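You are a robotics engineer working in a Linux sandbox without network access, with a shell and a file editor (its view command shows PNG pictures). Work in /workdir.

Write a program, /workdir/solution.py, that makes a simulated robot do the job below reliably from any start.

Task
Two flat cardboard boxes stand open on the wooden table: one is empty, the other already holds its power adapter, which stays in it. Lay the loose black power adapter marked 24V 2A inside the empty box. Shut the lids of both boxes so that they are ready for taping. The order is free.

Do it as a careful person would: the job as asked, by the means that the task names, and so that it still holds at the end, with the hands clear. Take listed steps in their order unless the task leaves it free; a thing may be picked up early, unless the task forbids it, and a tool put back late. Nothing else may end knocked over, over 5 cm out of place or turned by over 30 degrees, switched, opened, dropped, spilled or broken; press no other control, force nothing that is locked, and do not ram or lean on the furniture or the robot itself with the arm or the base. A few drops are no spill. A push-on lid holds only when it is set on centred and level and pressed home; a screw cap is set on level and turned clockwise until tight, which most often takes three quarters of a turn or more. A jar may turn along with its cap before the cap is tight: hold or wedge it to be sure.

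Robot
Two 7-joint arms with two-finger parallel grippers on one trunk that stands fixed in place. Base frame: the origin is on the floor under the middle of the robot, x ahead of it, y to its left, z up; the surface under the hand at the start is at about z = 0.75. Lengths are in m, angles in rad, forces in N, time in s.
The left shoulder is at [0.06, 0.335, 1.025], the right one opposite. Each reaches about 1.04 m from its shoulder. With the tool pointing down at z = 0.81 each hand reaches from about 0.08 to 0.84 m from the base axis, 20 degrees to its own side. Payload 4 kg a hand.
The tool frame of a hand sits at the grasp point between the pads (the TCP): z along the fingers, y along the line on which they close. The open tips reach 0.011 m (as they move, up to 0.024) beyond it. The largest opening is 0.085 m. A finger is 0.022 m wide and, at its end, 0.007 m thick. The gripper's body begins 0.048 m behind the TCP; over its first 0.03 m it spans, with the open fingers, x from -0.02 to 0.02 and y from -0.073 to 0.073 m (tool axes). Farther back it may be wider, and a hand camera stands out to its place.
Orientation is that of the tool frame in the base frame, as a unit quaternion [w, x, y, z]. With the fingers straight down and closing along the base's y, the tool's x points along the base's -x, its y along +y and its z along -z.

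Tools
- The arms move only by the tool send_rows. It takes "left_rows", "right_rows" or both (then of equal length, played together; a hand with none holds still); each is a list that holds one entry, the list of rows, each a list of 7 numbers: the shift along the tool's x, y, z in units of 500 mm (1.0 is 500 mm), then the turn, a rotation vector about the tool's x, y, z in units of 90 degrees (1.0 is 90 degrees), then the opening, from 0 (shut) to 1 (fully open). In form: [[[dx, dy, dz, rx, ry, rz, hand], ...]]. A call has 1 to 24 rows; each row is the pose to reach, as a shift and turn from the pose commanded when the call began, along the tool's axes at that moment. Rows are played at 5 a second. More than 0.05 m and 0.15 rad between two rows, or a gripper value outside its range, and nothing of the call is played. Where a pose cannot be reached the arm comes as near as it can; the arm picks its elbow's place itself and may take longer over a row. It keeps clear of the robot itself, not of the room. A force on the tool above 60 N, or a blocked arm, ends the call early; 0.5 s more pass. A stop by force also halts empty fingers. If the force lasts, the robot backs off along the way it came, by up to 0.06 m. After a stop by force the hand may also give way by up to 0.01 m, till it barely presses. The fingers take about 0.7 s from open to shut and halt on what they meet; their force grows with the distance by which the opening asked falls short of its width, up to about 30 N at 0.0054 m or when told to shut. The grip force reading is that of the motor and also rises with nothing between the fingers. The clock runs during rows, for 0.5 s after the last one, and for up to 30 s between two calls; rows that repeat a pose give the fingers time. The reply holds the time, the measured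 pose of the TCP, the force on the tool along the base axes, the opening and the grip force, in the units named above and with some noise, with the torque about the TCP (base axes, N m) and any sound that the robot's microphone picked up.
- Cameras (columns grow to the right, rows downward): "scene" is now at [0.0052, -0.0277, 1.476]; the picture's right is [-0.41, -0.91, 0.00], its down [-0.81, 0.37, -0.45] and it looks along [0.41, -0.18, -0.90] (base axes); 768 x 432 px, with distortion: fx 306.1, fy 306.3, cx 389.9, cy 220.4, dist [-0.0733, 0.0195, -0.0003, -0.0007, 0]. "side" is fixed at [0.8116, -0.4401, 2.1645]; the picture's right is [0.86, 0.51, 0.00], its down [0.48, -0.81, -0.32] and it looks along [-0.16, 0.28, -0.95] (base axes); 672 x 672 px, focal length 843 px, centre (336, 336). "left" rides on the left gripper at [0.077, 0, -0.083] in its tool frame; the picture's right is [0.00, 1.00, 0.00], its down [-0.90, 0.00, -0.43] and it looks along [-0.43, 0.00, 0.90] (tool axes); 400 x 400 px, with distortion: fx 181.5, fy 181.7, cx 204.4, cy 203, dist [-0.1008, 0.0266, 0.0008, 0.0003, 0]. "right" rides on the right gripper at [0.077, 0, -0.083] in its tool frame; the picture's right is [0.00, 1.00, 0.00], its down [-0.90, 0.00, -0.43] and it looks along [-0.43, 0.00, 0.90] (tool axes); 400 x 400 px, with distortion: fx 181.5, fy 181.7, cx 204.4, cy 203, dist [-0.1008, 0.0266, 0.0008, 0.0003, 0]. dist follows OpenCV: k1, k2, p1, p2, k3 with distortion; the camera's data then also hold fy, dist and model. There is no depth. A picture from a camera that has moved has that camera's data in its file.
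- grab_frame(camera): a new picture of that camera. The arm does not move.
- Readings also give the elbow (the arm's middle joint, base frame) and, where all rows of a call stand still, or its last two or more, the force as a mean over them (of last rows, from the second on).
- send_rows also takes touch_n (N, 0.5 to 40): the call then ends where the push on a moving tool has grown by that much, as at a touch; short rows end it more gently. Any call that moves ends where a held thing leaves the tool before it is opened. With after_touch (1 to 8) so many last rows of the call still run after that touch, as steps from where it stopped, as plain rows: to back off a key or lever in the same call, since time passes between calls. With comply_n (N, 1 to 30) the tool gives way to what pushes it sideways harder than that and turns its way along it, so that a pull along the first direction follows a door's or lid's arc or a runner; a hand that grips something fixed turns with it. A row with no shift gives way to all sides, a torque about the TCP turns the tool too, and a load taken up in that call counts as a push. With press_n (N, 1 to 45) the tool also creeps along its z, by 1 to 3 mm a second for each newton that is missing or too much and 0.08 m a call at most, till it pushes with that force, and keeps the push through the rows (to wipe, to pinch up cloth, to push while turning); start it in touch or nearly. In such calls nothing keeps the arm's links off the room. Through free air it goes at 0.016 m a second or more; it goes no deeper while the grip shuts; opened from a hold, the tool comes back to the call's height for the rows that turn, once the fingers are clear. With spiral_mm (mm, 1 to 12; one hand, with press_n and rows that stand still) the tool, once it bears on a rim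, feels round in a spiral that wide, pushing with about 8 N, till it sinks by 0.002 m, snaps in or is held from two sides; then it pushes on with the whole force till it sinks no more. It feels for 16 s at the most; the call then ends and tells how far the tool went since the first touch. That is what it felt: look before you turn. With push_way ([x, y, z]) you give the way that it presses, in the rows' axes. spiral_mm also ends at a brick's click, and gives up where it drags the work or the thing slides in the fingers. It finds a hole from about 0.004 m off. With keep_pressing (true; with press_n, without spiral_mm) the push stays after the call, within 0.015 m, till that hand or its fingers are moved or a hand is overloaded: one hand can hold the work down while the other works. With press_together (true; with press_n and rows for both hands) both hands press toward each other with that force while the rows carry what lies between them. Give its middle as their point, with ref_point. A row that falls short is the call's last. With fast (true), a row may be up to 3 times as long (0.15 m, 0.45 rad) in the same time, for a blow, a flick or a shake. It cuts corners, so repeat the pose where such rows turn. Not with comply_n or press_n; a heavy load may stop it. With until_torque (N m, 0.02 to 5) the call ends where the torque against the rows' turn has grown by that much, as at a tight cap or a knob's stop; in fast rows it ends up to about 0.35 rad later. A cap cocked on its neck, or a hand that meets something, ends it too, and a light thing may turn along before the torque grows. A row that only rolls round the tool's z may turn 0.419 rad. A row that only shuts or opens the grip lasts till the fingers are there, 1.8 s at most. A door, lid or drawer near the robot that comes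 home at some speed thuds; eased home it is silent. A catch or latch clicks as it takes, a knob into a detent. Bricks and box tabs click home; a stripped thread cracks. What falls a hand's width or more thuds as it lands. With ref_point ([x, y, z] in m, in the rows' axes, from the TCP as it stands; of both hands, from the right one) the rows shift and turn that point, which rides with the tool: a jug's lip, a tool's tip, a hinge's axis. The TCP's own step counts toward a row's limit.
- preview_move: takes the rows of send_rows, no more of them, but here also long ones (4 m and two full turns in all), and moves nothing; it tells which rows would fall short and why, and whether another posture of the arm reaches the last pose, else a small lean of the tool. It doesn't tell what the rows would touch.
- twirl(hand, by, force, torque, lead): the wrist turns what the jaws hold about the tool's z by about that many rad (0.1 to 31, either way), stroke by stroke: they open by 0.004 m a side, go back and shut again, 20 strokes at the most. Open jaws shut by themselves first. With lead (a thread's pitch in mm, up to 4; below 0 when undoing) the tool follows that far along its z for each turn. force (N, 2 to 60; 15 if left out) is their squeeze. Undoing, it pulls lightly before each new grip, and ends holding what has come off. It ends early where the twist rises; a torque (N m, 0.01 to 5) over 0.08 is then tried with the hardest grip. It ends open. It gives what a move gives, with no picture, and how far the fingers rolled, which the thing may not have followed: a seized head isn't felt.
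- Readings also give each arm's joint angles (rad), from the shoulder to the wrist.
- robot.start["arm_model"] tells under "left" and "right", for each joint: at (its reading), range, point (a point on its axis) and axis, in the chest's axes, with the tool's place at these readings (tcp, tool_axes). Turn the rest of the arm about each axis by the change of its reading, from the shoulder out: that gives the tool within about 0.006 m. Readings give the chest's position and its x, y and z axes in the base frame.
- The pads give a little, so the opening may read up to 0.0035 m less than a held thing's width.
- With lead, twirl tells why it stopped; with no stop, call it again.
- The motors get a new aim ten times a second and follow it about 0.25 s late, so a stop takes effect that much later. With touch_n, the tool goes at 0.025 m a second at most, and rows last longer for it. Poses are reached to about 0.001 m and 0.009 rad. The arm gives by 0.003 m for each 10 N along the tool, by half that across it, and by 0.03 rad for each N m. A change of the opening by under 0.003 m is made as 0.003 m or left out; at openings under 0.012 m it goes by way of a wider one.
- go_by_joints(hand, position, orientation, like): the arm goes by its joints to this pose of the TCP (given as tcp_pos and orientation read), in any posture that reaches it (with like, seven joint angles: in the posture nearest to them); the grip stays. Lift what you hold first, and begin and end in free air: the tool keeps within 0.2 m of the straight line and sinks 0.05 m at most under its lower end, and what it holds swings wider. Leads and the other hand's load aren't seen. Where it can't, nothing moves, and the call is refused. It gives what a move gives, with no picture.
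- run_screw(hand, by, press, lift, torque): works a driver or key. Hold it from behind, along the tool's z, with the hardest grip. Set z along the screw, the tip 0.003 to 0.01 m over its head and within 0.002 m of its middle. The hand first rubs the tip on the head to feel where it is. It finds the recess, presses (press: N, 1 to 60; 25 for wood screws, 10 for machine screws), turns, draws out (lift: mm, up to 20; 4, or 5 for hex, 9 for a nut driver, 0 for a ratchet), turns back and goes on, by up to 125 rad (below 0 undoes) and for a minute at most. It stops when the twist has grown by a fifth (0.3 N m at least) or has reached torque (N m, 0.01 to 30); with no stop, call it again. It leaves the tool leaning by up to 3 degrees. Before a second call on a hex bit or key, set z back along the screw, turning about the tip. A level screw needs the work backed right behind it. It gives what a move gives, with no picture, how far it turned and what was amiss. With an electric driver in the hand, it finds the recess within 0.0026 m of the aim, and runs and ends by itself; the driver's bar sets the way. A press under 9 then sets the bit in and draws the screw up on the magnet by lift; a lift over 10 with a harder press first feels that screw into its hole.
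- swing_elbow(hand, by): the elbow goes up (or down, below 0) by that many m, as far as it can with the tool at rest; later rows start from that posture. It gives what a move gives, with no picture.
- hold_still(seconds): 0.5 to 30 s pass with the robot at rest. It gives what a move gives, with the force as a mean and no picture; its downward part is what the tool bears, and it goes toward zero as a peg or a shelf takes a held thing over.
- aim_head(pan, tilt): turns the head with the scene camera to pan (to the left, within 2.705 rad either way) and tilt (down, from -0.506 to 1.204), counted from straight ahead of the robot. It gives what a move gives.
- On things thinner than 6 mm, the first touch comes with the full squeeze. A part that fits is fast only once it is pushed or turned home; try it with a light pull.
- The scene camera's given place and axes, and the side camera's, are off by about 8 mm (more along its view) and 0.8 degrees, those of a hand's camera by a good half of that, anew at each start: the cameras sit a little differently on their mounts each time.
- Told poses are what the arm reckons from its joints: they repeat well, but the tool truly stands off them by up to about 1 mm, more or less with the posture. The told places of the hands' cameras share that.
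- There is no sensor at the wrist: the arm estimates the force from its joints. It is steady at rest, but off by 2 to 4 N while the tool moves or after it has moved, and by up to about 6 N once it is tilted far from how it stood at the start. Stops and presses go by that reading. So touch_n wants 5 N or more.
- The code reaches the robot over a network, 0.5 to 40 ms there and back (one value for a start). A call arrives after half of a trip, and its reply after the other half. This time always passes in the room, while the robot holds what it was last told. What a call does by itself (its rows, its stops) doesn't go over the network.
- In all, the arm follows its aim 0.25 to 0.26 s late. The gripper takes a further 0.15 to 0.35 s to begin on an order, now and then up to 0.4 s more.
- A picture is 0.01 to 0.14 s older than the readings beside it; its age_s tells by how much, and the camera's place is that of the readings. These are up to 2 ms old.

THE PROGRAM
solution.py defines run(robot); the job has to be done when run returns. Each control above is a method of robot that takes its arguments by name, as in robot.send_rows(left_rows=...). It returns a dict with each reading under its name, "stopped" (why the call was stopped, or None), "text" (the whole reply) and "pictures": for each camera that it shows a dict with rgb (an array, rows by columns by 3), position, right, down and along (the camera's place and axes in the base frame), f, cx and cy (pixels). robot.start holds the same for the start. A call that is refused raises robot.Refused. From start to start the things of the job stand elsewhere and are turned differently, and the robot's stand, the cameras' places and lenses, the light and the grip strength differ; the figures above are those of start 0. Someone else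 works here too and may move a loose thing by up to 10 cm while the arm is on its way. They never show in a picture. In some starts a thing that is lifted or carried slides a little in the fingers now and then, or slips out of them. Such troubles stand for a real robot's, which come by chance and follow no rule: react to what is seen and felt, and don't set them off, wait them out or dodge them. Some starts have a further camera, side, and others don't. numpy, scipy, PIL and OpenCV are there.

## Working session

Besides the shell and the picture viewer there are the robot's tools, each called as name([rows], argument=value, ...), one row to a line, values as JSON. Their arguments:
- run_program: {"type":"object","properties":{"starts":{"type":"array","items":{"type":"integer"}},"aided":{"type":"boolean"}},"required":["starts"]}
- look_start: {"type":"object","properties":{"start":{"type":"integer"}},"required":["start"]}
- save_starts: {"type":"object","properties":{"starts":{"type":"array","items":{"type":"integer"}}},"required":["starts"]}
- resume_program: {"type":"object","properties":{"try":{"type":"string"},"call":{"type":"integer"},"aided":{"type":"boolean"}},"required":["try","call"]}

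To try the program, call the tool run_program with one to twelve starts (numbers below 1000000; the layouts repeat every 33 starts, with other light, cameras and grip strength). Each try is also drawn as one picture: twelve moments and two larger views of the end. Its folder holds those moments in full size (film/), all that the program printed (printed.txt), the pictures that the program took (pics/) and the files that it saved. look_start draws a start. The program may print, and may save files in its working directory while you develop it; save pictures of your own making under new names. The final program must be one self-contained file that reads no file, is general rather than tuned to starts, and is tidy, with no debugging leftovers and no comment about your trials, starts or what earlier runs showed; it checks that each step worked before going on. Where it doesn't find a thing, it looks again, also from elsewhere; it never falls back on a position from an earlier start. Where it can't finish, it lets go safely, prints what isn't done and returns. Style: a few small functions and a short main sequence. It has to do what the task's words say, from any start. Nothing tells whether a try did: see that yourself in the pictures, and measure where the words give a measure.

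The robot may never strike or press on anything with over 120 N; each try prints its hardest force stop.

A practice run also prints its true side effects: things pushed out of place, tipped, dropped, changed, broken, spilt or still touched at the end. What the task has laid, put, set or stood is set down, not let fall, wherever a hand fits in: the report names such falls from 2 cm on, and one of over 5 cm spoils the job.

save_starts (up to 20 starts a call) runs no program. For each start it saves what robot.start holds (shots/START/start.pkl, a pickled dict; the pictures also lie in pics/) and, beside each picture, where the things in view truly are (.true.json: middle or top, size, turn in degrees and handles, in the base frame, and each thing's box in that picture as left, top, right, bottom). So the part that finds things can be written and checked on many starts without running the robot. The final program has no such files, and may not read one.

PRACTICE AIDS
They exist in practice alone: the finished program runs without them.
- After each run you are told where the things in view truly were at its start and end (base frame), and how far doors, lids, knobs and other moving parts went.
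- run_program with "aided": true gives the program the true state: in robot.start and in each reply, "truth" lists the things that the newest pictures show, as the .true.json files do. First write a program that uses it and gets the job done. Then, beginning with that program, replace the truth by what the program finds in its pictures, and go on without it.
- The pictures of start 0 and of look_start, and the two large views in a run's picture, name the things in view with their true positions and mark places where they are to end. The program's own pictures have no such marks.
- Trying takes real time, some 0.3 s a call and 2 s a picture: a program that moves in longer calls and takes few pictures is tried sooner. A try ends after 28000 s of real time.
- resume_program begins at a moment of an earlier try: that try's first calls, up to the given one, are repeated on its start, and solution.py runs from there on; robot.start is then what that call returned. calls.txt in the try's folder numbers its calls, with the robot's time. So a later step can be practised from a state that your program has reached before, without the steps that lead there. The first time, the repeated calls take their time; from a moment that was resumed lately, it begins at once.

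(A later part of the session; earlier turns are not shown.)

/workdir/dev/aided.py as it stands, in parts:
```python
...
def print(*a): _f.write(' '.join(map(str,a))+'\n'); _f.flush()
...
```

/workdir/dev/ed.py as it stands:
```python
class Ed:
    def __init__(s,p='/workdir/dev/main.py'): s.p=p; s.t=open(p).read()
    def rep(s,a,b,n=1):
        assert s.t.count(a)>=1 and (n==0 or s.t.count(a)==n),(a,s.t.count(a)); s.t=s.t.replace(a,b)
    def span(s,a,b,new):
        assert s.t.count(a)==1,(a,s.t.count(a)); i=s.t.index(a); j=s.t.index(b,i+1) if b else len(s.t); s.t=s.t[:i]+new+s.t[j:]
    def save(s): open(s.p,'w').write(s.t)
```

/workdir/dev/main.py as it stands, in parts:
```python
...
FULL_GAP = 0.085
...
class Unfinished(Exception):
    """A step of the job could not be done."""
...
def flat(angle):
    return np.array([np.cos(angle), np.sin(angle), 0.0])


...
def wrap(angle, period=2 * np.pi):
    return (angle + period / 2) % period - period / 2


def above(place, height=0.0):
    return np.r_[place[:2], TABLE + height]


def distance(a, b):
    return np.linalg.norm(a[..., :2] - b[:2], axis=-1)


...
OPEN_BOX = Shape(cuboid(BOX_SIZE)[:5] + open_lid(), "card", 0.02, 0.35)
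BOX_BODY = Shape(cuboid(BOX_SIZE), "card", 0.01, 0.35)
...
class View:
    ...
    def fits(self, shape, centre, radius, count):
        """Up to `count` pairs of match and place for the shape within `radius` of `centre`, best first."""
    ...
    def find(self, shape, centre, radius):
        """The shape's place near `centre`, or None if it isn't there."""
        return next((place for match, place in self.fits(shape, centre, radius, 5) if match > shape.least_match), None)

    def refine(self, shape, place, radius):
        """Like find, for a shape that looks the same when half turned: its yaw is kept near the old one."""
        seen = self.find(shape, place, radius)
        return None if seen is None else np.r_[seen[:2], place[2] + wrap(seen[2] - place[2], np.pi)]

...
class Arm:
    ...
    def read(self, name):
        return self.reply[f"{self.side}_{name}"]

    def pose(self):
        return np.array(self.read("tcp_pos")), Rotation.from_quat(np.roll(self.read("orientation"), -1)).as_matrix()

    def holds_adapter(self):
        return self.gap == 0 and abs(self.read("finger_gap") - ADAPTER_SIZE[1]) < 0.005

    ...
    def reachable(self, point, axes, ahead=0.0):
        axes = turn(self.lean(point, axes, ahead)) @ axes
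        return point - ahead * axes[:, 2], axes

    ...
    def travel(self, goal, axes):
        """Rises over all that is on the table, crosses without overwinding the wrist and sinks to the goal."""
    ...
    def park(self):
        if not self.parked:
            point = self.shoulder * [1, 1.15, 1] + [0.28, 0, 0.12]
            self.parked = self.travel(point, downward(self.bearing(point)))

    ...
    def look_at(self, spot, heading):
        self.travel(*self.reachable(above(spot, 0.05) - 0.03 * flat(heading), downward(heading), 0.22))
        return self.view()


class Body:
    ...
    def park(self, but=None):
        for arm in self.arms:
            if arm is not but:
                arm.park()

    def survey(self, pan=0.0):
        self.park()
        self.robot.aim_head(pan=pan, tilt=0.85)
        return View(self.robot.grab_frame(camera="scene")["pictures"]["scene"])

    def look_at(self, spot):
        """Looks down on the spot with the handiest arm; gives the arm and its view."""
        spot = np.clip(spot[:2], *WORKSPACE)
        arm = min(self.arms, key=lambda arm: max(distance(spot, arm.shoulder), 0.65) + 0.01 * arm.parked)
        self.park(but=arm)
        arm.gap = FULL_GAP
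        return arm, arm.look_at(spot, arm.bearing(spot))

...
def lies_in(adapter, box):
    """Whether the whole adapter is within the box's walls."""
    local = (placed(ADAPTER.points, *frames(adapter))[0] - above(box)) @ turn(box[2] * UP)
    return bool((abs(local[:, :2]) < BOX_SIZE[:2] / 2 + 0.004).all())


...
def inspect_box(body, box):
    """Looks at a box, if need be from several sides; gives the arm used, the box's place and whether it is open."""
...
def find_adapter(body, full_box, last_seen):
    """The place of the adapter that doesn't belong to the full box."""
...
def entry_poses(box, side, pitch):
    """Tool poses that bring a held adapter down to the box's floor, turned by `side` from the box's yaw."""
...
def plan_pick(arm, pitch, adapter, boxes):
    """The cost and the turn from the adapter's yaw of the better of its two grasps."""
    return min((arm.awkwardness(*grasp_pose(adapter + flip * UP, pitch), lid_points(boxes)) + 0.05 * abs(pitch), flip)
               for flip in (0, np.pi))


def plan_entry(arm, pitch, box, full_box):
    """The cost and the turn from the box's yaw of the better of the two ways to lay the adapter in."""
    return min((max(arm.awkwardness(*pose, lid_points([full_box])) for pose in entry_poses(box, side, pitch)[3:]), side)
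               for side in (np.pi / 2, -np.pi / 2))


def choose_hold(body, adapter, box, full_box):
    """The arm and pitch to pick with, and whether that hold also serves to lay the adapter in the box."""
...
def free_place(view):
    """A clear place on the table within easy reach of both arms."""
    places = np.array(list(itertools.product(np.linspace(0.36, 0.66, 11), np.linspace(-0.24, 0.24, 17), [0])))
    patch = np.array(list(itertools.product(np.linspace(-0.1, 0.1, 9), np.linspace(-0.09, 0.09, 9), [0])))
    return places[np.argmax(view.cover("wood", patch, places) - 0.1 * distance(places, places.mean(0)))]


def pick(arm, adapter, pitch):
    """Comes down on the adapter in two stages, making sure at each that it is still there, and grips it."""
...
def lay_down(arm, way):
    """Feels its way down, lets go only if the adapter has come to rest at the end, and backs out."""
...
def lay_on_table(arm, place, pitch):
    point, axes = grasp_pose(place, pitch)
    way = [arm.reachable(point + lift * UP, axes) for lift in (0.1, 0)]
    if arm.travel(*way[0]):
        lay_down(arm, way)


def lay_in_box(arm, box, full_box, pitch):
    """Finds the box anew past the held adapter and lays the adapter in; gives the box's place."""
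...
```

```bash
cd /workdir; python - <<'E'
import sys; sys.path.insert(0,'dev')
from ed import Ed
e=Ed()
e.rep('"card", 0.02, 0.35)','"card", 0.02, 0.32)')
e.span("def find_box_again","def find_adapter",'''def inspect_box(body, box):
    """Looks at a box, if need be from several sides; gives the arm used, the box's place and whether it is open."""
    for shift in ((0, 0), (-0.07, 0), (0, 0.07), (0, -0.07)):
        arm, view = body.look_at(box[:2] + shift)
        place = view.find(OPEN_BOX, box, 0.12)
        if place is not None:
            return arm, place, True
        place = view.refine(BOX_BODY, box, 0.05)
        if place is not None and abs(place[2] - box[2]) < 0.5:
            return arm, place, False
    raise Unfinished("a box is no longer to be seen")


''')
e.rep('''    for lift in (0.09, 0.0):
''','''    arm.gap = FULL_GAP
    for lift in (0.09, 0.0):
''')
e.span("def lay_in_box","# ---------------------------------------------------------------- shutting",'''def lay_in_box(arm, box, full_box, pitch):
    """Looks past the held adapter to make sure that the box is still there, and lays the adapter in."""
    side = plan_entry(arm, pitch, box, full_box)[1]
    view = arm.look_at(above(box) - 0.08 * flat(box[2]) - 0.04 * flat(box[2] + side), box[2] + side)
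    for _, seen in view.fits(OPEN_BOX, box, 0.12, 5)[:1]:
        if arm.holds_adapter() and distance(seen, box) < 0.015 and abs(wrap(seen[2] - box[2])) < 0.1:
            way = [arm.reachable(*pose) for pose in entry_poses(seen, side, pitch)]
            if arm.travel(*way[0]):
                lay_down(arm, way)


def pack(body, box, full_box):
    """Brings the loose adapter into the box, starting over whenever a step fails; gives the box's place."""
    adapter = find_adapter(body, full_box, [])
    for _ in range(14):
        arm, pitch, direct = choose_hold(body, adapter, box, full_box)
        adapter[2] += plan_pick(arm, pitch, adapter, [box, full_box])[1]
        rest = adapter if direct else free_place(body.survey())
        body.park(but=arm)
        try:
            pick(arm, adapter, pitch)
            if direct and arm.holds_adapter():
                lay_in_box(arm, box, full_box, pitch)
        finally:
            if arm.holds_adapter():
                lay_on_table(arm, rest, pitch)
        if arm.holds_adapter():
            break
        hand = arm.pose()[0]
        box = inspect_box(body, box)[1]
        adapter = find_adapter(body, full_box, [hand, adapter])
        if lies_in(adapter, box):
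            return box
    raise Unfinished("the adapter could not be laid in the box")


''')
e.save()
E
cat > dev/rep.py <<'E'
import sys,glob,re
for d in sorted(glob.glob(f'/workdir/runs/{sys.argv[1]}_*'),key=lambda d:int(d.split('start')[1])):
    t=open(d+'/log.txt').read(); L=[l for l in t.split('\n') if l.startswith('  t')]
    print(d.split('/')[-1],L[-1].split()[0],'picks',t.count('> pick'),'drops',t.count('left the tool'),'putdown',t.count('> lay_on'),'pushes',t.count('> push_lid'),'clicks',t.count('click'),'thuds',t.count('thud'),re.findall(r'< choose_hold (.*)',t)[:1],open(d+'/printed.txt').read().strip()[:40],L[-1].split('|')[1] if '|' in L[-1] else '')
E
cat dev/main.py dev/debug.py > solution.py; python -c "import solution"; rm -f log.txt
```

```text
(no output)
```

run_program(starts=[4,9,10,12,13,17,18,38], aided=true)

```text
start 4: the program ran to its end; ended at 132 s after 53 calls; force stops 0; side effects: none; picture: runs/009_start4/film.png
truly, at the start (base frame, m): twenty-four volt two amp power adapter middle [0.667, -0.244, 0.765], turned -86.0 degrees; twenty-four volt two amp adapter box top [0.463, 0.077, 0.753], turned -5.0 degrees; twenty-four volt two amp adapter box lid middle [0.523, 0.071, 0.857], turned to 95.0 degrees (shut 0.0, open 170.0); gashed adapter box lid middle [0.883, 0.085, 0.857], turned to 95.0 degrees (shut 0.0, open 170.0); twenty-four volt two amp adapter box middle [0.463, 0.077, 0.774], turned -5.0 degrees; packing tape roll middle [0.549, 0.361, 0.81], turned -89.0 degrees
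truly, at the end (base frame, m): twenty-four volt two amp power adapter middle [0.463, 0.076, 0.768], turned -96.0 degrees; twenty-four volt two amp adapter box top [0.463, 0.077, 0.753], turned -6.0 degrees; twenty-four volt two amp adapter box lid middle [0.459, 0.077, 0.798], turned to -0.0 degrees (shut 0.0, open 170.0); gashed adapter box lid middle [0.886, 0.149, 0.798], turned to -0.0 degrees (shut 0.0, open 170.0); packing tape roll middle [0.549, 0.361, 0.81], turned -89.0 degrees
truly, parts that move: twenty-four volt two amp adapter box lid turns from 0 (shut) to 170 (open) degrees: 95 at the start, -0 to 95 on the way, -0 at the end; gashed adapter box lid turns from 0 (shut) to 170 (open) degrees: 95 at the start, -0 to 95 on the way, -0 at the end; free end of the full spare tape roll turns from -10 (shut) to 178 (open) degrees: 0 at the start, 0 to 0 on the way, 0 at the end; flat adapter box lid turns from 0 (shut) to 170 (open) degrees: -0 at the start, -0 to -0 on the way, -0 at the end; long box lid turns from 0 (shut) to 170 (open) degrees: -0 at the start, -0 to -0 on the way, -0 at the end; small carton back long flap turns from 0 (shut) to 170 (open) degrees: 0 at the start, 0 to 0 on the way, 0 at the end; small flat box lid turns from 0 (shut) to 170 (open) degrees: -0 at the start, -0 to -0 on the way, -0 at the end; small carton front long flap turns from 0 (shut) to 170 (open) degrees: -0 at the start, -0 to -0 on the way, -0 at the end
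Done: the adapter is in its box and both lids are shut.

start 9: the program ran to its end; ended at 181 s after 77 calls; force stops 0; side effects: none; picture: runs/009_start9/film.png
truly, at the start (base frame, m): twenty-four volt two amp power adapter middle [0.619, -0.262, 0.765], turned -114.0 degrees; twenty-four volt two amp adapter box top [0.502, 0.117, 0.753], turned -165.0 degrees; twenty-four volt two amp adapter box lid middle [0.444, 0.102, 0.857], turned to 95.0 degrees (shut 0.0, open 170.0); gashed adapter box lid middle [0.883, 0.135, 0.857], turned to 95.0 degrees (shut 0.0, open 170.0); twenty-four volt two amp adapter box middle [0.502, 0.117, 0.774], turned -165.0 degrees; packing tape roll middle [0.55, 0.411, 0.81], turned -89.0 degrees
truly, at the end (base frame, m): twenty-four volt two amp power adapter middle [0.507, 0.117, 0.768], turned -76.0 degrees; twenty-four volt two amp adapter box top [0.503, 0.118, 0.753], turned -165.0 degrees; twenty-four volt two amp adapter box lid middle [0.506, 0.118, 0.798], turned to -0.0 degrees (shut 0.0, open 170.0); gashed adapter box lid middle [0.886, 0.199, 0.798], turned to -0.0 degrees (shut 0.0, open 170.0); packing tape roll middle [0.55, 0.411, 0.81], turned -89.0 degrees
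truly, parts that move: twenty-four volt two amp adapter box lid turns from 0 (shut) to 170 (open) degrees: 95 at the start, -0 to 95 on the way, -0 at the end; gashed adapter box lid turns from 0 (shut) to 170 (open) degrees: 95 at the start, -0 to 95 on the way, -0 at the end; flat adapter box lid turns from 0 (shut) to 170 (open) degrees: -0 at the start, -0 to -0 on the way, -0 at the end; long box lid turns from 0 (shut) to 170 (open) degrees: -0 at the start, -0 to -0 on the way, -0 at the end; small carton back long flap turns from 0 (shut) to 170 (open) degrees: 0 at the start, 0 to 0 on the way, 0 at the end; small flat box lid turns from 0 (shut) to 170 (open) degrees: -0 at the start, -0 to -0 on the way, -0 at the end; small carton front long flap turns from 0 (shut) to 170 (open) degrees: -0 at the start, -0 to -0 on the way, -0 at the end
Done: the adapter is in its box and both lids are shut.

start 10: the program ran to its end; ended at 160 s after 63 calls; force stops 0; side effects: none; picture: runs/009_start10/film.png
truly, at the start (base frame, m): twenty-four volt two amp power adapter middle [0.658, -0.211, 0.765], turned 144.0 degrees; twenty-four volt two amp adapter box top [0.661, 0.017, 0.753], turned 82.0 degrees; twenty-four volt two amp adapter box lid middle [0.67, 0.077, 0.857], turned to 95.0 degrees (shut 0.0, open 170.0); gashed adapter box lid middle [0.883, 0.035, 0.857], turned to 95.0 degrees (shut 0.0, open 170.0); packing tape roll middle [0.55, 0.311, 0.81], turned -89.0 degrees; twenty-four volt two amp adapter box middle [0.661, 0.017, 0.774], turned 82.0 degrees
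truly, at the end (base frame, m): twenty-four volt two amp power adapter middle [0.662, 0.016, 0.768], turned 171.0 degrees; twenty-four volt two amp adapter box top [0.661, 0.017, 0.753], turned 82.0 degrees; twenty-four volt two amp adapter box lid middle [0.661, 0.013, 0.798], turned to -0.0 degrees (shut 0.0, open 170.0); gashed adapter box lid middle [0.886, 0.099, 0.798], turned to -0.0 degrees (shut 0.0, open 170.0); free end of the full spare tape roll middle [0.374, 0.739, 0.984], turned to 0.0 degrees (shut -10.0, open 178.0); packing tape roll middle [0.55, 0.311, 0.81], turned -89.0 degrees; full spare tape roll middle [0.36, 0.8, 0.984], turned -90.0 degrees
truly, parts that move: twenty-four volt two amp adapter box lid turns from 0 (shut) to 170 (open) degrees: 95 at the start, -0 to 95.6 on the way, -0 at the end; gashed adapter box lid turns from 0 (shut) to 170 (open) degrees: 95 at the start, -0 to 95 on the way, -0 at the end; free end of the full spare tape roll turns from -10 (shut) to 178 (open) degrees: 0 at the start, 0 to 0 on the way, 0 at the end; flat adapter box lid turns from 0 (shut) to 170 (open) degrees: -0 at the start, -0 to -0 on the way, -0 at the end; long box lid turns from 0 (shut) to 170 (open) degrees: -0 at the start, -0 to -0 on the way, -0 at the end; small carton back long flap turns from 0 (shut) to 170 (open) degrees: 0 at the start, 0 to 0 on the way, 0 at the end; small flat box lid turns from 0 (shut) to 170 (open) degrees: -0 at the start, -0 to -0 on the way, -0 at the end; small carton front long flap turns from 0 (shut) to 170 (open) degrees: -0 at the start, -0 to -0 on the way, -0 at the end
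Done: the adapter is in its box and both lids are shut.

start 12: the program ran to its end; ended at 154 s after 62 calls; force stops 0; side effects: none; picture: runs/009_start12/film.png
truly, at the start (base frame, m): twenty-four volt two amp power adapter middle [0.59, -0.318, 0.765], turned 139.0 degrees; twenty-four volt two amp adapter box top [0.471, 0.005, 0.753], turned -1.0 degrees; twenty-four volt two amp adapter box lid middle [0.531, 0.004, 0.857], turned to 95.0 degrees (shut 0.0, open 170.0); gashed adapter box lid middle [0.883, 0.035, 0.857], turned to 95.0 degrees (shut 0.0, open 170.0); packing tape roll middle [0.55, 0.311, 0.81], turned -89.0 degrees; twenty-four volt two amp adapter box middle [0.471, 0.005, 0.774], turned -1.0 degrees
truly, at the end (base frame, m): twenty-four volt two amp power adapter middle [0.47, 0.009, 0.768], turned -91.0 degrees; twenty-four volt two amp adapter box top [0.471, 0.005, 0.753], turned -1.0 degrees; twenty-four volt two amp adapter box lid middle [0.467, 0.005, 0.798], turned to -0.0 degrees (shut 0.0, open 170.0); gashed adapter box lid middle [0.886, 0.099, 0.798], turned to -0.0 degrees (shut 0.0, open 170.0); free end of the full spare tape roll middle [0.374, 0.739, 0.984], turned to 0.0 degrees (shut -10.0, open 178.0); packing tape roll middle [0.55, 0.311, 0.81], turned -89.0 degrees; full spare tape roll middle [0.36, 0.8, 0.984], turned -90.0 degrees
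truly, parts that move: twenty-four volt two amp adapter box lid turns from 0 (shut) to 170 (open) degrees: 95 at the start, -0 to 95 on the way, -0 at the end; gashed adapter box lid turns from 0 (shut) to 170 (open) degrees: 95 at the start, -0 to 95 on the way, -0 at the end; free end of the full spare tape roll turns from -10 (shut) to 178 (open) degrees: 0 at the start, 0 to 0 on the way, 0 at the end; flat adapter box lid turns from 0 (shut) to 170 (open) degrees: -0 at the start, -0 to -0 on the way, -0 at the end; long box lid turns from 0 (shut) to 170 (open) degrees: -0 at the start, -0 to -0 on the way, -0 at the end; small carton back long flap turns from 0 (shut) to 170 (open) degrees: 0 at the start, 0 to 0 on the way, 0 at the end; small flat box lid turns from 0 (shut) to 170 (open) degrees: -0 at the start, -0 to -0 on the way, -0 at the end; small carton front long flap turns from 0 (shut) to 170 (open) degrees: -0 at the start, -0 to -0 on the way, -0 at the end
Done: the adapter is in its box and both lids are shut.

start 13: the program ran to its end; ended at 137 s after 53 calls; force stops 0; side effects: none; picture: runs/009_start13/film.png
truly, at the start (base frame, m): twenty-four volt two amp power adapter middle [0.604, -0.198, 0.765], turned -60.0 degrees; twenty-four volt two amp adapter box top [0.55, 0.013, 0.753], turned 70.0 degrees; twenty-four volt two amp adapter box lid middle [0.571, 0.069, 0.857], turned to 95.0 degrees (shut 0.0, open 170.0); gashed adapter box lid middle [0.933, 0.085, 0.857], turned to 95.0 degrees (shut 0.0, open 170.0); packing tape roll middle [0.599, 0.361, 0.81], turned -89.0 degrees; twenty-four volt two amp adapter box middle [0.55, 0.013, 0.774], turned 70.0 degrees
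truly, at the end (base frame, m): twenty-four volt two amp power adapter middle [0.549, 0.011, 0.768], turned -21.0 degrees; twenty-four volt two amp adapter box top [0.55, 0.013, 0.753], turned 70.0 degrees; twenty-four volt two amp adapter box lid middle [0.549, 0.01, 0.798], turned to -0.0 degrees (shut 0.0, open 170.0); gashed adapter box lid middle [0.936, 0.149, 0.798], turned to -0.0 degrees (shut 0.0, open 170.0); packing tape roll middle [0.599, 0.361, 0.81], turned -89.0 degrees; free end of the full spare tape roll middle [0.424, 0.79, 0.984], turned to 0.0 degrees (shut -10.0, open 178.0)
truly, parts that move: twenty-four volt two amp adapter box lid turns from 0 (shut) to 170 (open) degrees: 95 at the start, -0 to 95 on the way, -0 at the end; gashed adapter box lid turns from 0 (shut) to 170 (open) degrees: 95 at the start, -0 to 95 on the way, -0 at the end; free end of the full spare tape roll turns from -10 (shut) to 178 (open) degrees: 0 at the start, 0 to 0 on the way, 0 at the end; flat adapter box lid turns from 0 (shut) to 170 (open) degrees: -0 at the start, -0 to -0 on the way, -0 at the end; long box lid turns from 0 (shut) to 170 (open) degrees: -0 at the start, -0 to -0 on the way, -0 at the end; small flat box lid turns from 0 (shut) to 170 (open) degrees: -0 at the start, -0 to -0 on the way, -0 at the end; small carton back long flap turns from 0 (shut) to 170 (open) degrees: 0 at the start, 0 to 0 on the way, 0 at the end; small carton front long flap turns from 0 (shut) to 170 (open) degrees: -0 at the start, -0 to -0 on the way, -0 at the end
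Done: the adapter is in its box and both lids are shut.

start 17: the program ran to its end; ended at 296 s after 119 calls; force stops 0; side effects: none; picture: runs/009_start17/film.png
truly, at the start (base frame, m): twenty-four volt two amp power adapter middle [0.721, -0.256, 0.765], turned 28.0 degrees; twenty-four volt two amp adapter box top [0.64, 0.11, 0.753], turned 103.0 degrees; twenty-four volt two amp adapter box lid middle [0.627, 0.169, 0.857], turned to 95.0 degrees (shut 0.0, open 170.0); gashed adapter box lid middle [0.883, 0.135, 0.857], turned to 95.0 degrees (shut 0.0, open 170.0); packing tape roll middle [0.549, 0.411, 0.81], turned -89.0 degrees; twenty-four volt two amp adapter box middle [0.64, 0.11, 0.774], turned 103.0 degrees
truly, at the end (base frame, m): twenty-four volt two amp power adapter middle [0.64, 0.107, 0.768], turned 12.0 degrees; twenty-four volt two amp adapter box top [0.64, 0.11, 0.753], turned 103.0 degrees; twenty-four volt two amp adapter box lid middle [0.641, 0.106, 0.798], turned to -0.0 degrees (shut 0.0, open 170.0); gashed adapter box lid middle [0.886, 0.199, 0.798], turned to -0.0 degrees (shut 0.0, open 170.0); packing tape roll middle [0.549, 0.411, 0.81], turned -89.0 degrees
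truly, parts that move: twenty-four volt two amp adapter box lid turns from 0 (shut) to 170 (open) degrees: 95 at the start, -0 to 95 on the way, -0 at the end; gashed adapter box lid turns from 0 (shut) to 170 (open) degrees: 95 at the start, -0 to 95 on the way, -0 at the end; flat adapter box lid turns from 0 (shut) to 170 (open) degrees: -0 at the start, -0 to -0 on the way, -0 at the end; long box lid turns from 0 (shut) to 170 (open) degrees: -0 at the start, -0 to -0 on the way, -0 at the end; small carton back long flap turns from 0 (shut) to 170 (open) degrees: 0 at the start, 0 to 0 on the way, 0 at the end; small flat box lid turns from 0 (shut) to 170 (open) degrees: -0 at the start, -0 to -0 on the way, -0 at the end; small carton front long flap turns from 0 (shut) to 170 (open) degrees: -0 at the start, -0 to -0 on the way, -0 at the end
Done: the adapter is in its box and both lids are shut.

start 18: the program ran to its end; ended at 135 s after 53 calls; force stops 0; side effects: none; picture: runs/009_start18/film.png
truly, at the start (base frame, m): twenty-four volt two amp power adapter middle [0.838, -0.163, 0.765], turned 179.0 degrees; twenty-four volt two amp adapter box top [0.566, 0.073, 0.753], turned -58.0 degrees; twenty-four volt two amp adapter box lid middle [0.598, 0.022, 0.857], turned to 95.0 degrees (shut 0.0, open 170.0); gashed adapter box lid middle [0.933, 0.035, 0.857], turned to 95.0 degrees (shut 0.0, open 170.0); packing tape roll middle [0.6, 0.311, 0.81], turned -89.0 degrees; twenty-four volt two amp adapter box middle [0.566, 0.073, 0.774], turned -58.0 degrees
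truly, at the end (base frame, m): twenty-four volt two amp power adapter middle [0.563, 0.076, 0.768], turned -148.0 degrees; twenty-four volt two amp adapter box top [0.566, 0.073, 0.753], turned -58.0 degrees; twenty-four volt two amp adapter box lid middle [0.564, 0.076, 0.798], turned to -0.0 degrees (shut 0.0, open 170.0); gashed adapter box lid middle [0.936, 0.099, 0.798], turned to -0.0 degrees (shut 0.0, open 170.0); free end of the full spare tape roll middle [0.424, 0.739, 0.984], turned to 0.0 degrees (shut -10.0, open 178.0); packing tape roll middle [0.6, 0.311, 0.81], turned -89.0 degrees
truly, parts that move: twenty-four volt two amp adapter box lid turns from 0 (shut) to 170 (open) degrees: 95 at the start, -0 to 95 on the way, -0 at the end; gashed adapter box lid turns from 0 (shut) to 170 (open) degrees: 95 at the start, -0 to 95 on the way, -0 at the end; free end of the full spare tape roll turns from -10 (shut) to 178 (open) degrees: 0 at the start, 0 to 0 on the way, 0 at the end; flat adapter box lid turns from 0 (shut) to 170 (open) degrees: -0 at the start, -0 to -0 on the way, -0 at the end; long box lid turns from 0 (shut) to 170 (open) degrees: -0 at the start, -0 to -0 on the way, -0 at the end; small flat box lid turns from 0 (shut) to 170 (open) degrees: -0 at the start, -0 to -0 on the way, -0 at the end; small carton back long flap turns from 0 (shut) to 170 (open) degrees: 0 at the start, 0 to 0 on the way, 0 at the end; small carton front long flap turns from 0 (shut) to 170 (open) degrees: -0 at the start, -0 to -0 on the way, -0 at the end
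Done: the adapter is in its box and both lids are shut.

start 38: the program ran to its end; ended at 132 s after 53 calls; force stops 0; side effects: none; picture: runs/009_start38/film.png
truly, at the start (base frame, m): twenty-four volt two amp power adapter middle [0.455, -0.204, 0.765], turned -151.0 degrees; twenty-four volt two amp adapter box top [0.49, -0.007, 0.753], turned 164.0 degrees; twenty-four volt two amp adapter box lid middle [0.432, 0.01, 0.857], turned to 95.0 degrees (shut 0.0, open 170.0); gashed adapter box lid middle [0.883, 0.035, 0.857], turned to 95.0 degrees (shut 0.0, open 170.0); packing tape roll middle [0.55, 0.311, 0.81], turned -89.0 degrees; twenty-four volt two amp adapter box middle [0.49, -0.007, 0.774], turned 164.0 degrees
truly, at the end (base frame, m): twenty-four volt two amp power adapter middle [0.493, -0.01, 0.768], turned -106.0 degrees; twenty-four volt two amp adapter box top [0.49, -0.007, 0.753], turned 164.0 degrees; twenty-four volt two amp adapter box lid middle [0.494, -0.008, 0.798], turned to -0.0 degrees (shut 0.0, open 170.0); gashed adapter box lid middle [0.886, 0.099, 0.798], turned to -0.0 degrees (shut 0.0, open 170.0); free end of the full spare tape roll middle [0.374, 0.739, 0.984], turned to 0.0 degrees (shut -10.0, open 178.0); packing tape roll middle [0.55, 0.311, 0.81], turned -89.0 degrees; full spare tape roll middle [0.36, 0.8, 0.984], turned -90.0 degrees
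truly, parts that move: twenty-four volt two amp adapter box lid turns from 0 (shut) to 170 (open) degrees: 95 at the start, -0 to 95 on the way, -0 at the end; gashed adapter box lid turns from 0 (shut) to 170 (open) degrees: 95 at the start, -0 to 95 on the way, -0 at the end; free end of the full spare tape roll turns from -10 (shut) to 178 (open) degrees: 0 at the start, 0 to 0 on the way, 0 at the end; flat adapter box lid turns from 0 (shut) to 170 (open) degrees: -0 at the start, -0 to -0 on the way, -0 at the end; long box lid turns from 0 (shut) to 170 (open) degrees: -0 at the start, -0 to -0 on the way, -0 at the end; small carton back long flap turns from 0 (shut) to 170 (open) degrees: 0 at the start, 0 to 0 on the way, 0 at the end; small flat box lid turns from 0 (shut) to 170 (open) degrees: -0 at the start, -0 to -0 on the way, -0 at the end; small carton front long flap turns from 0 (shut) to 170 (open) degrees: -0 at the start, -0 to -0 on the way, -0 at the end
Done: the adapter is in its box and both lids are shut.
```

```bash
cd /workdir; python dev/rep.py 009
```

```text
009_start4 t132.2 picks 1 drops 0 putdown 0 pushes 2 clicks 2 thuds 0 ['(right,0.000,True)'] Done: the adapter is in its box and both  ad [0.463, 0.076, 0.768] -96.0 0 box [0.463, 0.077] -6.0 lids -0.0 -0.0  
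009_start9 t181.5 picks 3 drops 2 putdown 0 pushes 2 clicks 2 thuds 0 ['(right,0.000,True)'] Done: the adapter is in its box and both  ad [0.507, 0.117, 0.768] -76.0 0 box [0.503, 0.118] -165.0 lids -0.0 -0.0  
009_start10 t159.9 picks 2 drops 0 putdown 0 pushes 2 clicks 2 thuds 0 ['(right,0.000,True)'] Done: the adapter is in its box and both  ad [0.662, 0.016, 0.768] 171.0 0 box [0.661, 0.017] 82.0 lids -0.0 -0.0  
009_start12 t153.8 picks 2 drops 0 putdown 0 pushes 2 clicks 2 thuds 0 ['(right,0.000,True)'] Done: the adapter is in its box and both  ad [0.47, 0.009, 0.768] -91.0 0 box [0.471, 0.005] -1.0 lids -0.0 -0.0  
009_start13 t136.8 picks 1 drops 0 putdown 0 pushes 2 clicks 2 thuds 0 ['(right,0.000,True)'] Done: the adapter is in its box and both  ad [0.549, 0.011, 0.768] -21.0 0 box [0.55, 0.013] 70.0 lids -0.0 -0.0  
009_start17 t296.1 picks 7 drops 0 putdown 0 pushes 2 clicks 2 thuds 0 ['(right,0.000,True)'] Done: the adapter is in its box and both  ad [0.64, 0.107, 0.768] 12.0 0 box [0.64, 0.11] 103.0 lids -0.0 -0.0  
009_start18 t134.8 picks 1 drops 0 putdown 0 pushes 2 clicks 2 thuds 0 ['(right,0.349,True)'] Done: the adapter is in its box and both  ad [0.563, 0.076, 0.768] -148.0 0 box [0.566, 0.073] -58.0 lids -0.0 -0.0  
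009_start38 t132.4 picks 1 drops 0 putdown 0 pushes 2 clicks 2 thuds 0 ['(right,0.000,True)'] Done: the adapter is in its box and both  ad [0.493, -0.01, 0.768] -106.0 0 box [0.49, -0.007] 164.0 lids -0.0 -0.0  
```

```bash
cd /workdir; for k in 10 12 17; do echo == $k; grep -A8 '> pick' runs/009_start$k/log.txt | cut -c1-175 | head -28; done
```

```text
== 10
> pick right [ 0.658 -0.209  5.63 ] 0.000
  t36.8 r [ 0.658 -0.209  0.98 ] q7 -1.0 F[-0.2, -0.8, -0.5] gap 0.0851  | ad [0.658, -0.211, 0.765] 144.0 0 box [0.661, 0.017] 82.0 lids 95.0 95.0  
  t41.7 r [ 0.658 -0.21   0.872] q7 -1.1 F[-0.2, 0.6, -0.6] gap 0.0851 10 | ad [0.658, -0.211, 0.765] 144.0 0 box [0.661, 0.017] 82.0 lids 95.0 95.0  
   fit 5 ADAPTER ((0.801,[ 0.658 -0.21   2.503]),(0.801,[ 0.658 -0.21   5.645]))
  t46.8 r [ 0.659 -0.21   0.792] q7 -1.1 F[-0.3, -0.6, 0.5] gap 0.0851 8 | ad [0.581, -0.228, 0.765] 142.0 0 box [0.661, 0.017] 82.0 lids 95.0 95.0  STOP stopped in row 20 (ri
< pick None
> inspect_box . [0.663 0.02  1.423]
  t50.9 r [ 0.338 -0.385  1.143] q7 0.1 F[-0.1, 0.1, -0.5] gap 0.0851  | ad [0.581, -0.228, 0.765] 142.0 0 box [0.661, 0.017] 82.0 lids 95.0 95.0  
  t54.8 l [0.636 0.033 1.019] q7 -0.0 F[0.1, 0.4, -0.2] gap 0.0851  | ad [0.581, -0.228, 0.765] 142.0 0 box [0.661, 0.017] 82.0 lids 95.0 95.0  
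--
> pick right [ 0.582 -0.227  5.581] 0.000
  t65.5 r [ 0.583 -0.228  0.981] q7 -1.1 F[0.9, -1.0, -0.9] gap 0.0851  | ad [0.581, -0.228, 0.765] 142.0 0 box [0.661, 0.017] 82.0 lids 95.0 95.0  
  t70.4 r [ 0.582 -0.228  0.871] q7 -1.1 F[0.7, -0.2, 0.2] gap 0.0851 10 | ad [0.581, -0.228, 0.765] 142.0 0 box [0.661, 0.017] 82.0 lids 95.0 95.0  
   fit 8 ADAPTER ((0.802,[ 0.581 -0.226  5.608]),(0.802,[ 0.581 -0.226  2.466]))
  t75.2 r [ 0.58  -0.226  0.783] q7 -1.2 F[0.7, -0.7, -0.2] gap 0.0851 8 | ad [0.581, -0.228, 0.765] 142.0 0 box [0.661, 0.017] 82.0 lids 95.0 95.0  
   fit 9 ADAPTER ((0.533,[ 0.58  -0.226  5.608]),(0.533,[ 0.58  -0.226  2.466]))
  t77.8 r [ 0.58  -0.226  0.783] q7 -1.2 F[-0.5, -0.3, -0.1] gap 0.052  | ad [0.582, -0.227, 0.766] 142.0 0 box [0.661, 0.017] 82.0 lids 95.0 95.0  
< pick None
> lay_in_box right [0.662 0.019 1.418] [0.887 0.099 4.66 ] 0.000
== 12
> pick right [ 0.591 -0.315  5.577] 0.000
  t35.7 r [ 0.59  -0.315  0.98 ] q7 -0.7 F[0.3, 1.9, 0.5] gap 0.0851  | ad [0.59, -0.318, 0.765] 139.0 0 box [0.471, 0.005] -1.0 lids 95.0 95.0  
  t40.6 r [ 0.591 -0.315  0.872] q7 -0.7 F[0.6, 1.3, 1.4] gap 0.0851 10 | ad [0.59, -0.318, 0.765] 139.0 0 box [0.471, 0.005] -1.0 lids 95.0 95.0  
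   fit 5 ADAPTER ((0.832,[ 0.59  -0.317  2.417]),(0.832,[ 0.59  -0.317  5.559]))
  t45.4 r [ 0.59  -0.317  0.792] q7 -0.7 F[1.4, 1.2, 1.6] gap 0.0851 8 | ad [0.499, -0.335, 0.765] 139.0 0 box [0.471, 0.005] -1.0 lids 95.0 95.0  STOP stopped in row 19 (righ
< pick None
> inspect_box . [ 0.472  0.008 -0.007]
  t50.1 r [ 0.449 -0.011  1.02 ] q7 -0.1 F[1.6, 0.3, 0.0] gap 0.0851  | ad [0.499, -0.335, 0.765] 139.0 0 box [0.471, 0.005] -1.0 lids 95.0 95.0  
   fit 6 OPEN_BOX ((0.619,[ 0.472  0.008 -0.008]),(0.355,[ 0.472 -0.008 -0.015]))
--
> pick right [ 0.5   -0.333  5.547] 0.000
  t56.1 r [ 0.499 -0.333  0.981] q7 -0.7 F[0.7, 1.5, 0.9] gap 0.0851  | ad [0.499, -0.335, 0.765] 139.0 0 box [0.471, 0.005] -1.0 lids 95.0 95.0  
  t61.0 r [ 0.5   -0.333  0.872] q7 -0.7 F[2.4, -0.4, 0.9] gap 0.0851 10 | ad [0.499, -0.335, 0.765] 139.0 0 box [0.471, 0.005] -1.0 lids 95.0 95.0  
   fit 8 ADAPTER ((0.833,[ 0.498 -0.334  5.551]),(0.833,[ 0.498 -0.334  2.41 ]))
  t65.7 r [ 0.498 -0.334  0.782] q7 -0.7 F[-0.2, 0.9, 1.4] gap 0.0851 8 | ad [0.499, -0.335, 0.765] 139.0 0 box [0.471, 0.005] -1.0 lids 95.0 95.0  
   fit 9 ADAPTER ((0.672,[ 0.497 -0.335  5.57 ]),(0.672,[ 0.497 -0.335  2.428]))
  t68.2 r [ 0.498 -0.334  0.783] q7 -0.7 F[1.3, 0.3, 1.1] gap 0.052  | ad [0.499, -0.335, 0.766] 139.0 0 box [0.471, 0.005] -1.0 lids 95.0 95.0  
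< pick None
> lay_in_box right [ 0.472  0.008 -0.008] [0.886 0.099 4.675] 0.000
== 17
> pick right [ 0.721 -0.257  0.468] 0.000
  t36.2 r [ 0.722 -0.257  0.98 ] q7 0.3 F[0.0, 0.9, 0.1] gap 0.0851  | ad [0.721, -0.256, 0.765] 28.0 0 box [0.64, 0.11] 103.0 lids 95.0 95.0  
  t41.1 r [ 0.721 -0.257  0.871] q7 0.2 F[0.2, 1.1, 1.6] gap 0.0851 10 | ad [0.721, -0.256, 0.765] 28.0 0 box [0.64, 0.11] 103.0 lids 95.0 95.0  
   fit 5 ADAPTER ((0.775,[ 0.72  -0.258  3.632]),(0.775,[ 0.72  -0.258  0.49 ]))
  t45.9 r [ 0.721 -0.258  0.782] q7 0.2 F[0.4, 0.4, 0.7] gap 0.0851 8 | ad [0.721, -0.256, 0.765] 28.0 0 box [0.64, 0.11] 103.0 lids 95.0 95.0  
   fit 6 ADAPTER ((0.477,[ 0.719 -0.258  0.475]),(0.477,[ 0.719 -0.258  3.617]))
< pick None
> inspect_box . [0.641 0.111 1.798]
  t50.7 r [ 0.34  -0.386  1.145] q7 0.1 F[2.0, 0.6, 0.2] gap 0.0851  | ad [0.721, -0.256, 0.765] 28.0 0 box [0.64, 0.11] 103.0 lids 95.0 95.0  
--
> pick right [ 0.72  -0.256  6.765] 0.000
  t63.4 r [ 0.719 -0.257  0.98 ] q7 0.3 F[0.7, 0.5, 1.0] gap 0.0851  | ad [0.721, -0.256, 0.765] 28.0 0 box [0.64, 0.11] 103.0 lids 95.0 95.0  
  t68.3 r [ 0.72  -0.257  0.873] q7 0.2 F[1.2, 0.9, 1.8] gap 0.0851 10 | ad [0.721, -0.256, 0.765] 28.0 0 box [0.64, 0.11] 103.0 lids 95.0 95.0  
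   fit 9 ADAPTER ((0.783,[ 0.72  -0.258  0.486]),(0.783,[ 0.72  -0.258  3.628]))
  t73.2 r [ 0.72  -0.258  0.782] q7 0.2 F[1.7, -0.5, 1.6] gap 0.0851 8 | ad [0.721, -0.256, 0.765] 28.0 0 box [0.64, 0.11] 103.0 lids 95.0 95.0  
   fit 10 ADAPTER ((0.477,[ 0.72  -0.258  3.617]),(0.476,[ 0.72  -0.258  0.471]))
< pick None
> inspect_box . [0.642 0.111 1.798]
  t78.2 r [ 0.34  -0.384  1.146] q7 0.0 F[2.3, -0.3, 0.1] gap 0.0851  | ad [0.721, -0.256, 0.765] 28.0 0 box [0.64, 0.11] 103.0 lids 95.0 95.0  
--
> pick right [ 0.721 -0.256  6.762] 0.000
  t90.9 r [ 0.721 -0.257  0.981] q7 0.3 F[-0.3, -0.2, 0.1] gap 0.0851  | ad [0.721, -0.256, 0.765] 28.0 0 box [0.64, 0.11] 103.0 lids 95.0 95.0  
  t95.8 r [ 0.72  -0.256  0.871] q7 0.2 F[1.7, 0.0, 1.4] gap 0.0851 10 | ad [0.721, -0.256, 0.765] 28.0 0 box [0.64, 0.11] 103.0 lids 95.0 95.0  
   fit 13 ADAPTER ((0.778,[ 0.72  -0.257  0.486]),(0.778,[ 0.72  -0.257  3.627]))
  t100.6 r [ 0.72  -0.257  0.783] q7 0.2 F[2.3, 0.3, 2.0] gap 0.0851 8 | ad [0.721, -0.256, 0.765] 28.0 0 box [0.64, 0.11] 103.0 lids 95.0 95.0  
   fit 14 ADAPTER ((0.469,[ 0.719 -0.258  0.486]),(0.468,[ 0.719 -0.258  3.627]))
< pick None
> inspect_box . [0.642 0.111 1.798]
```

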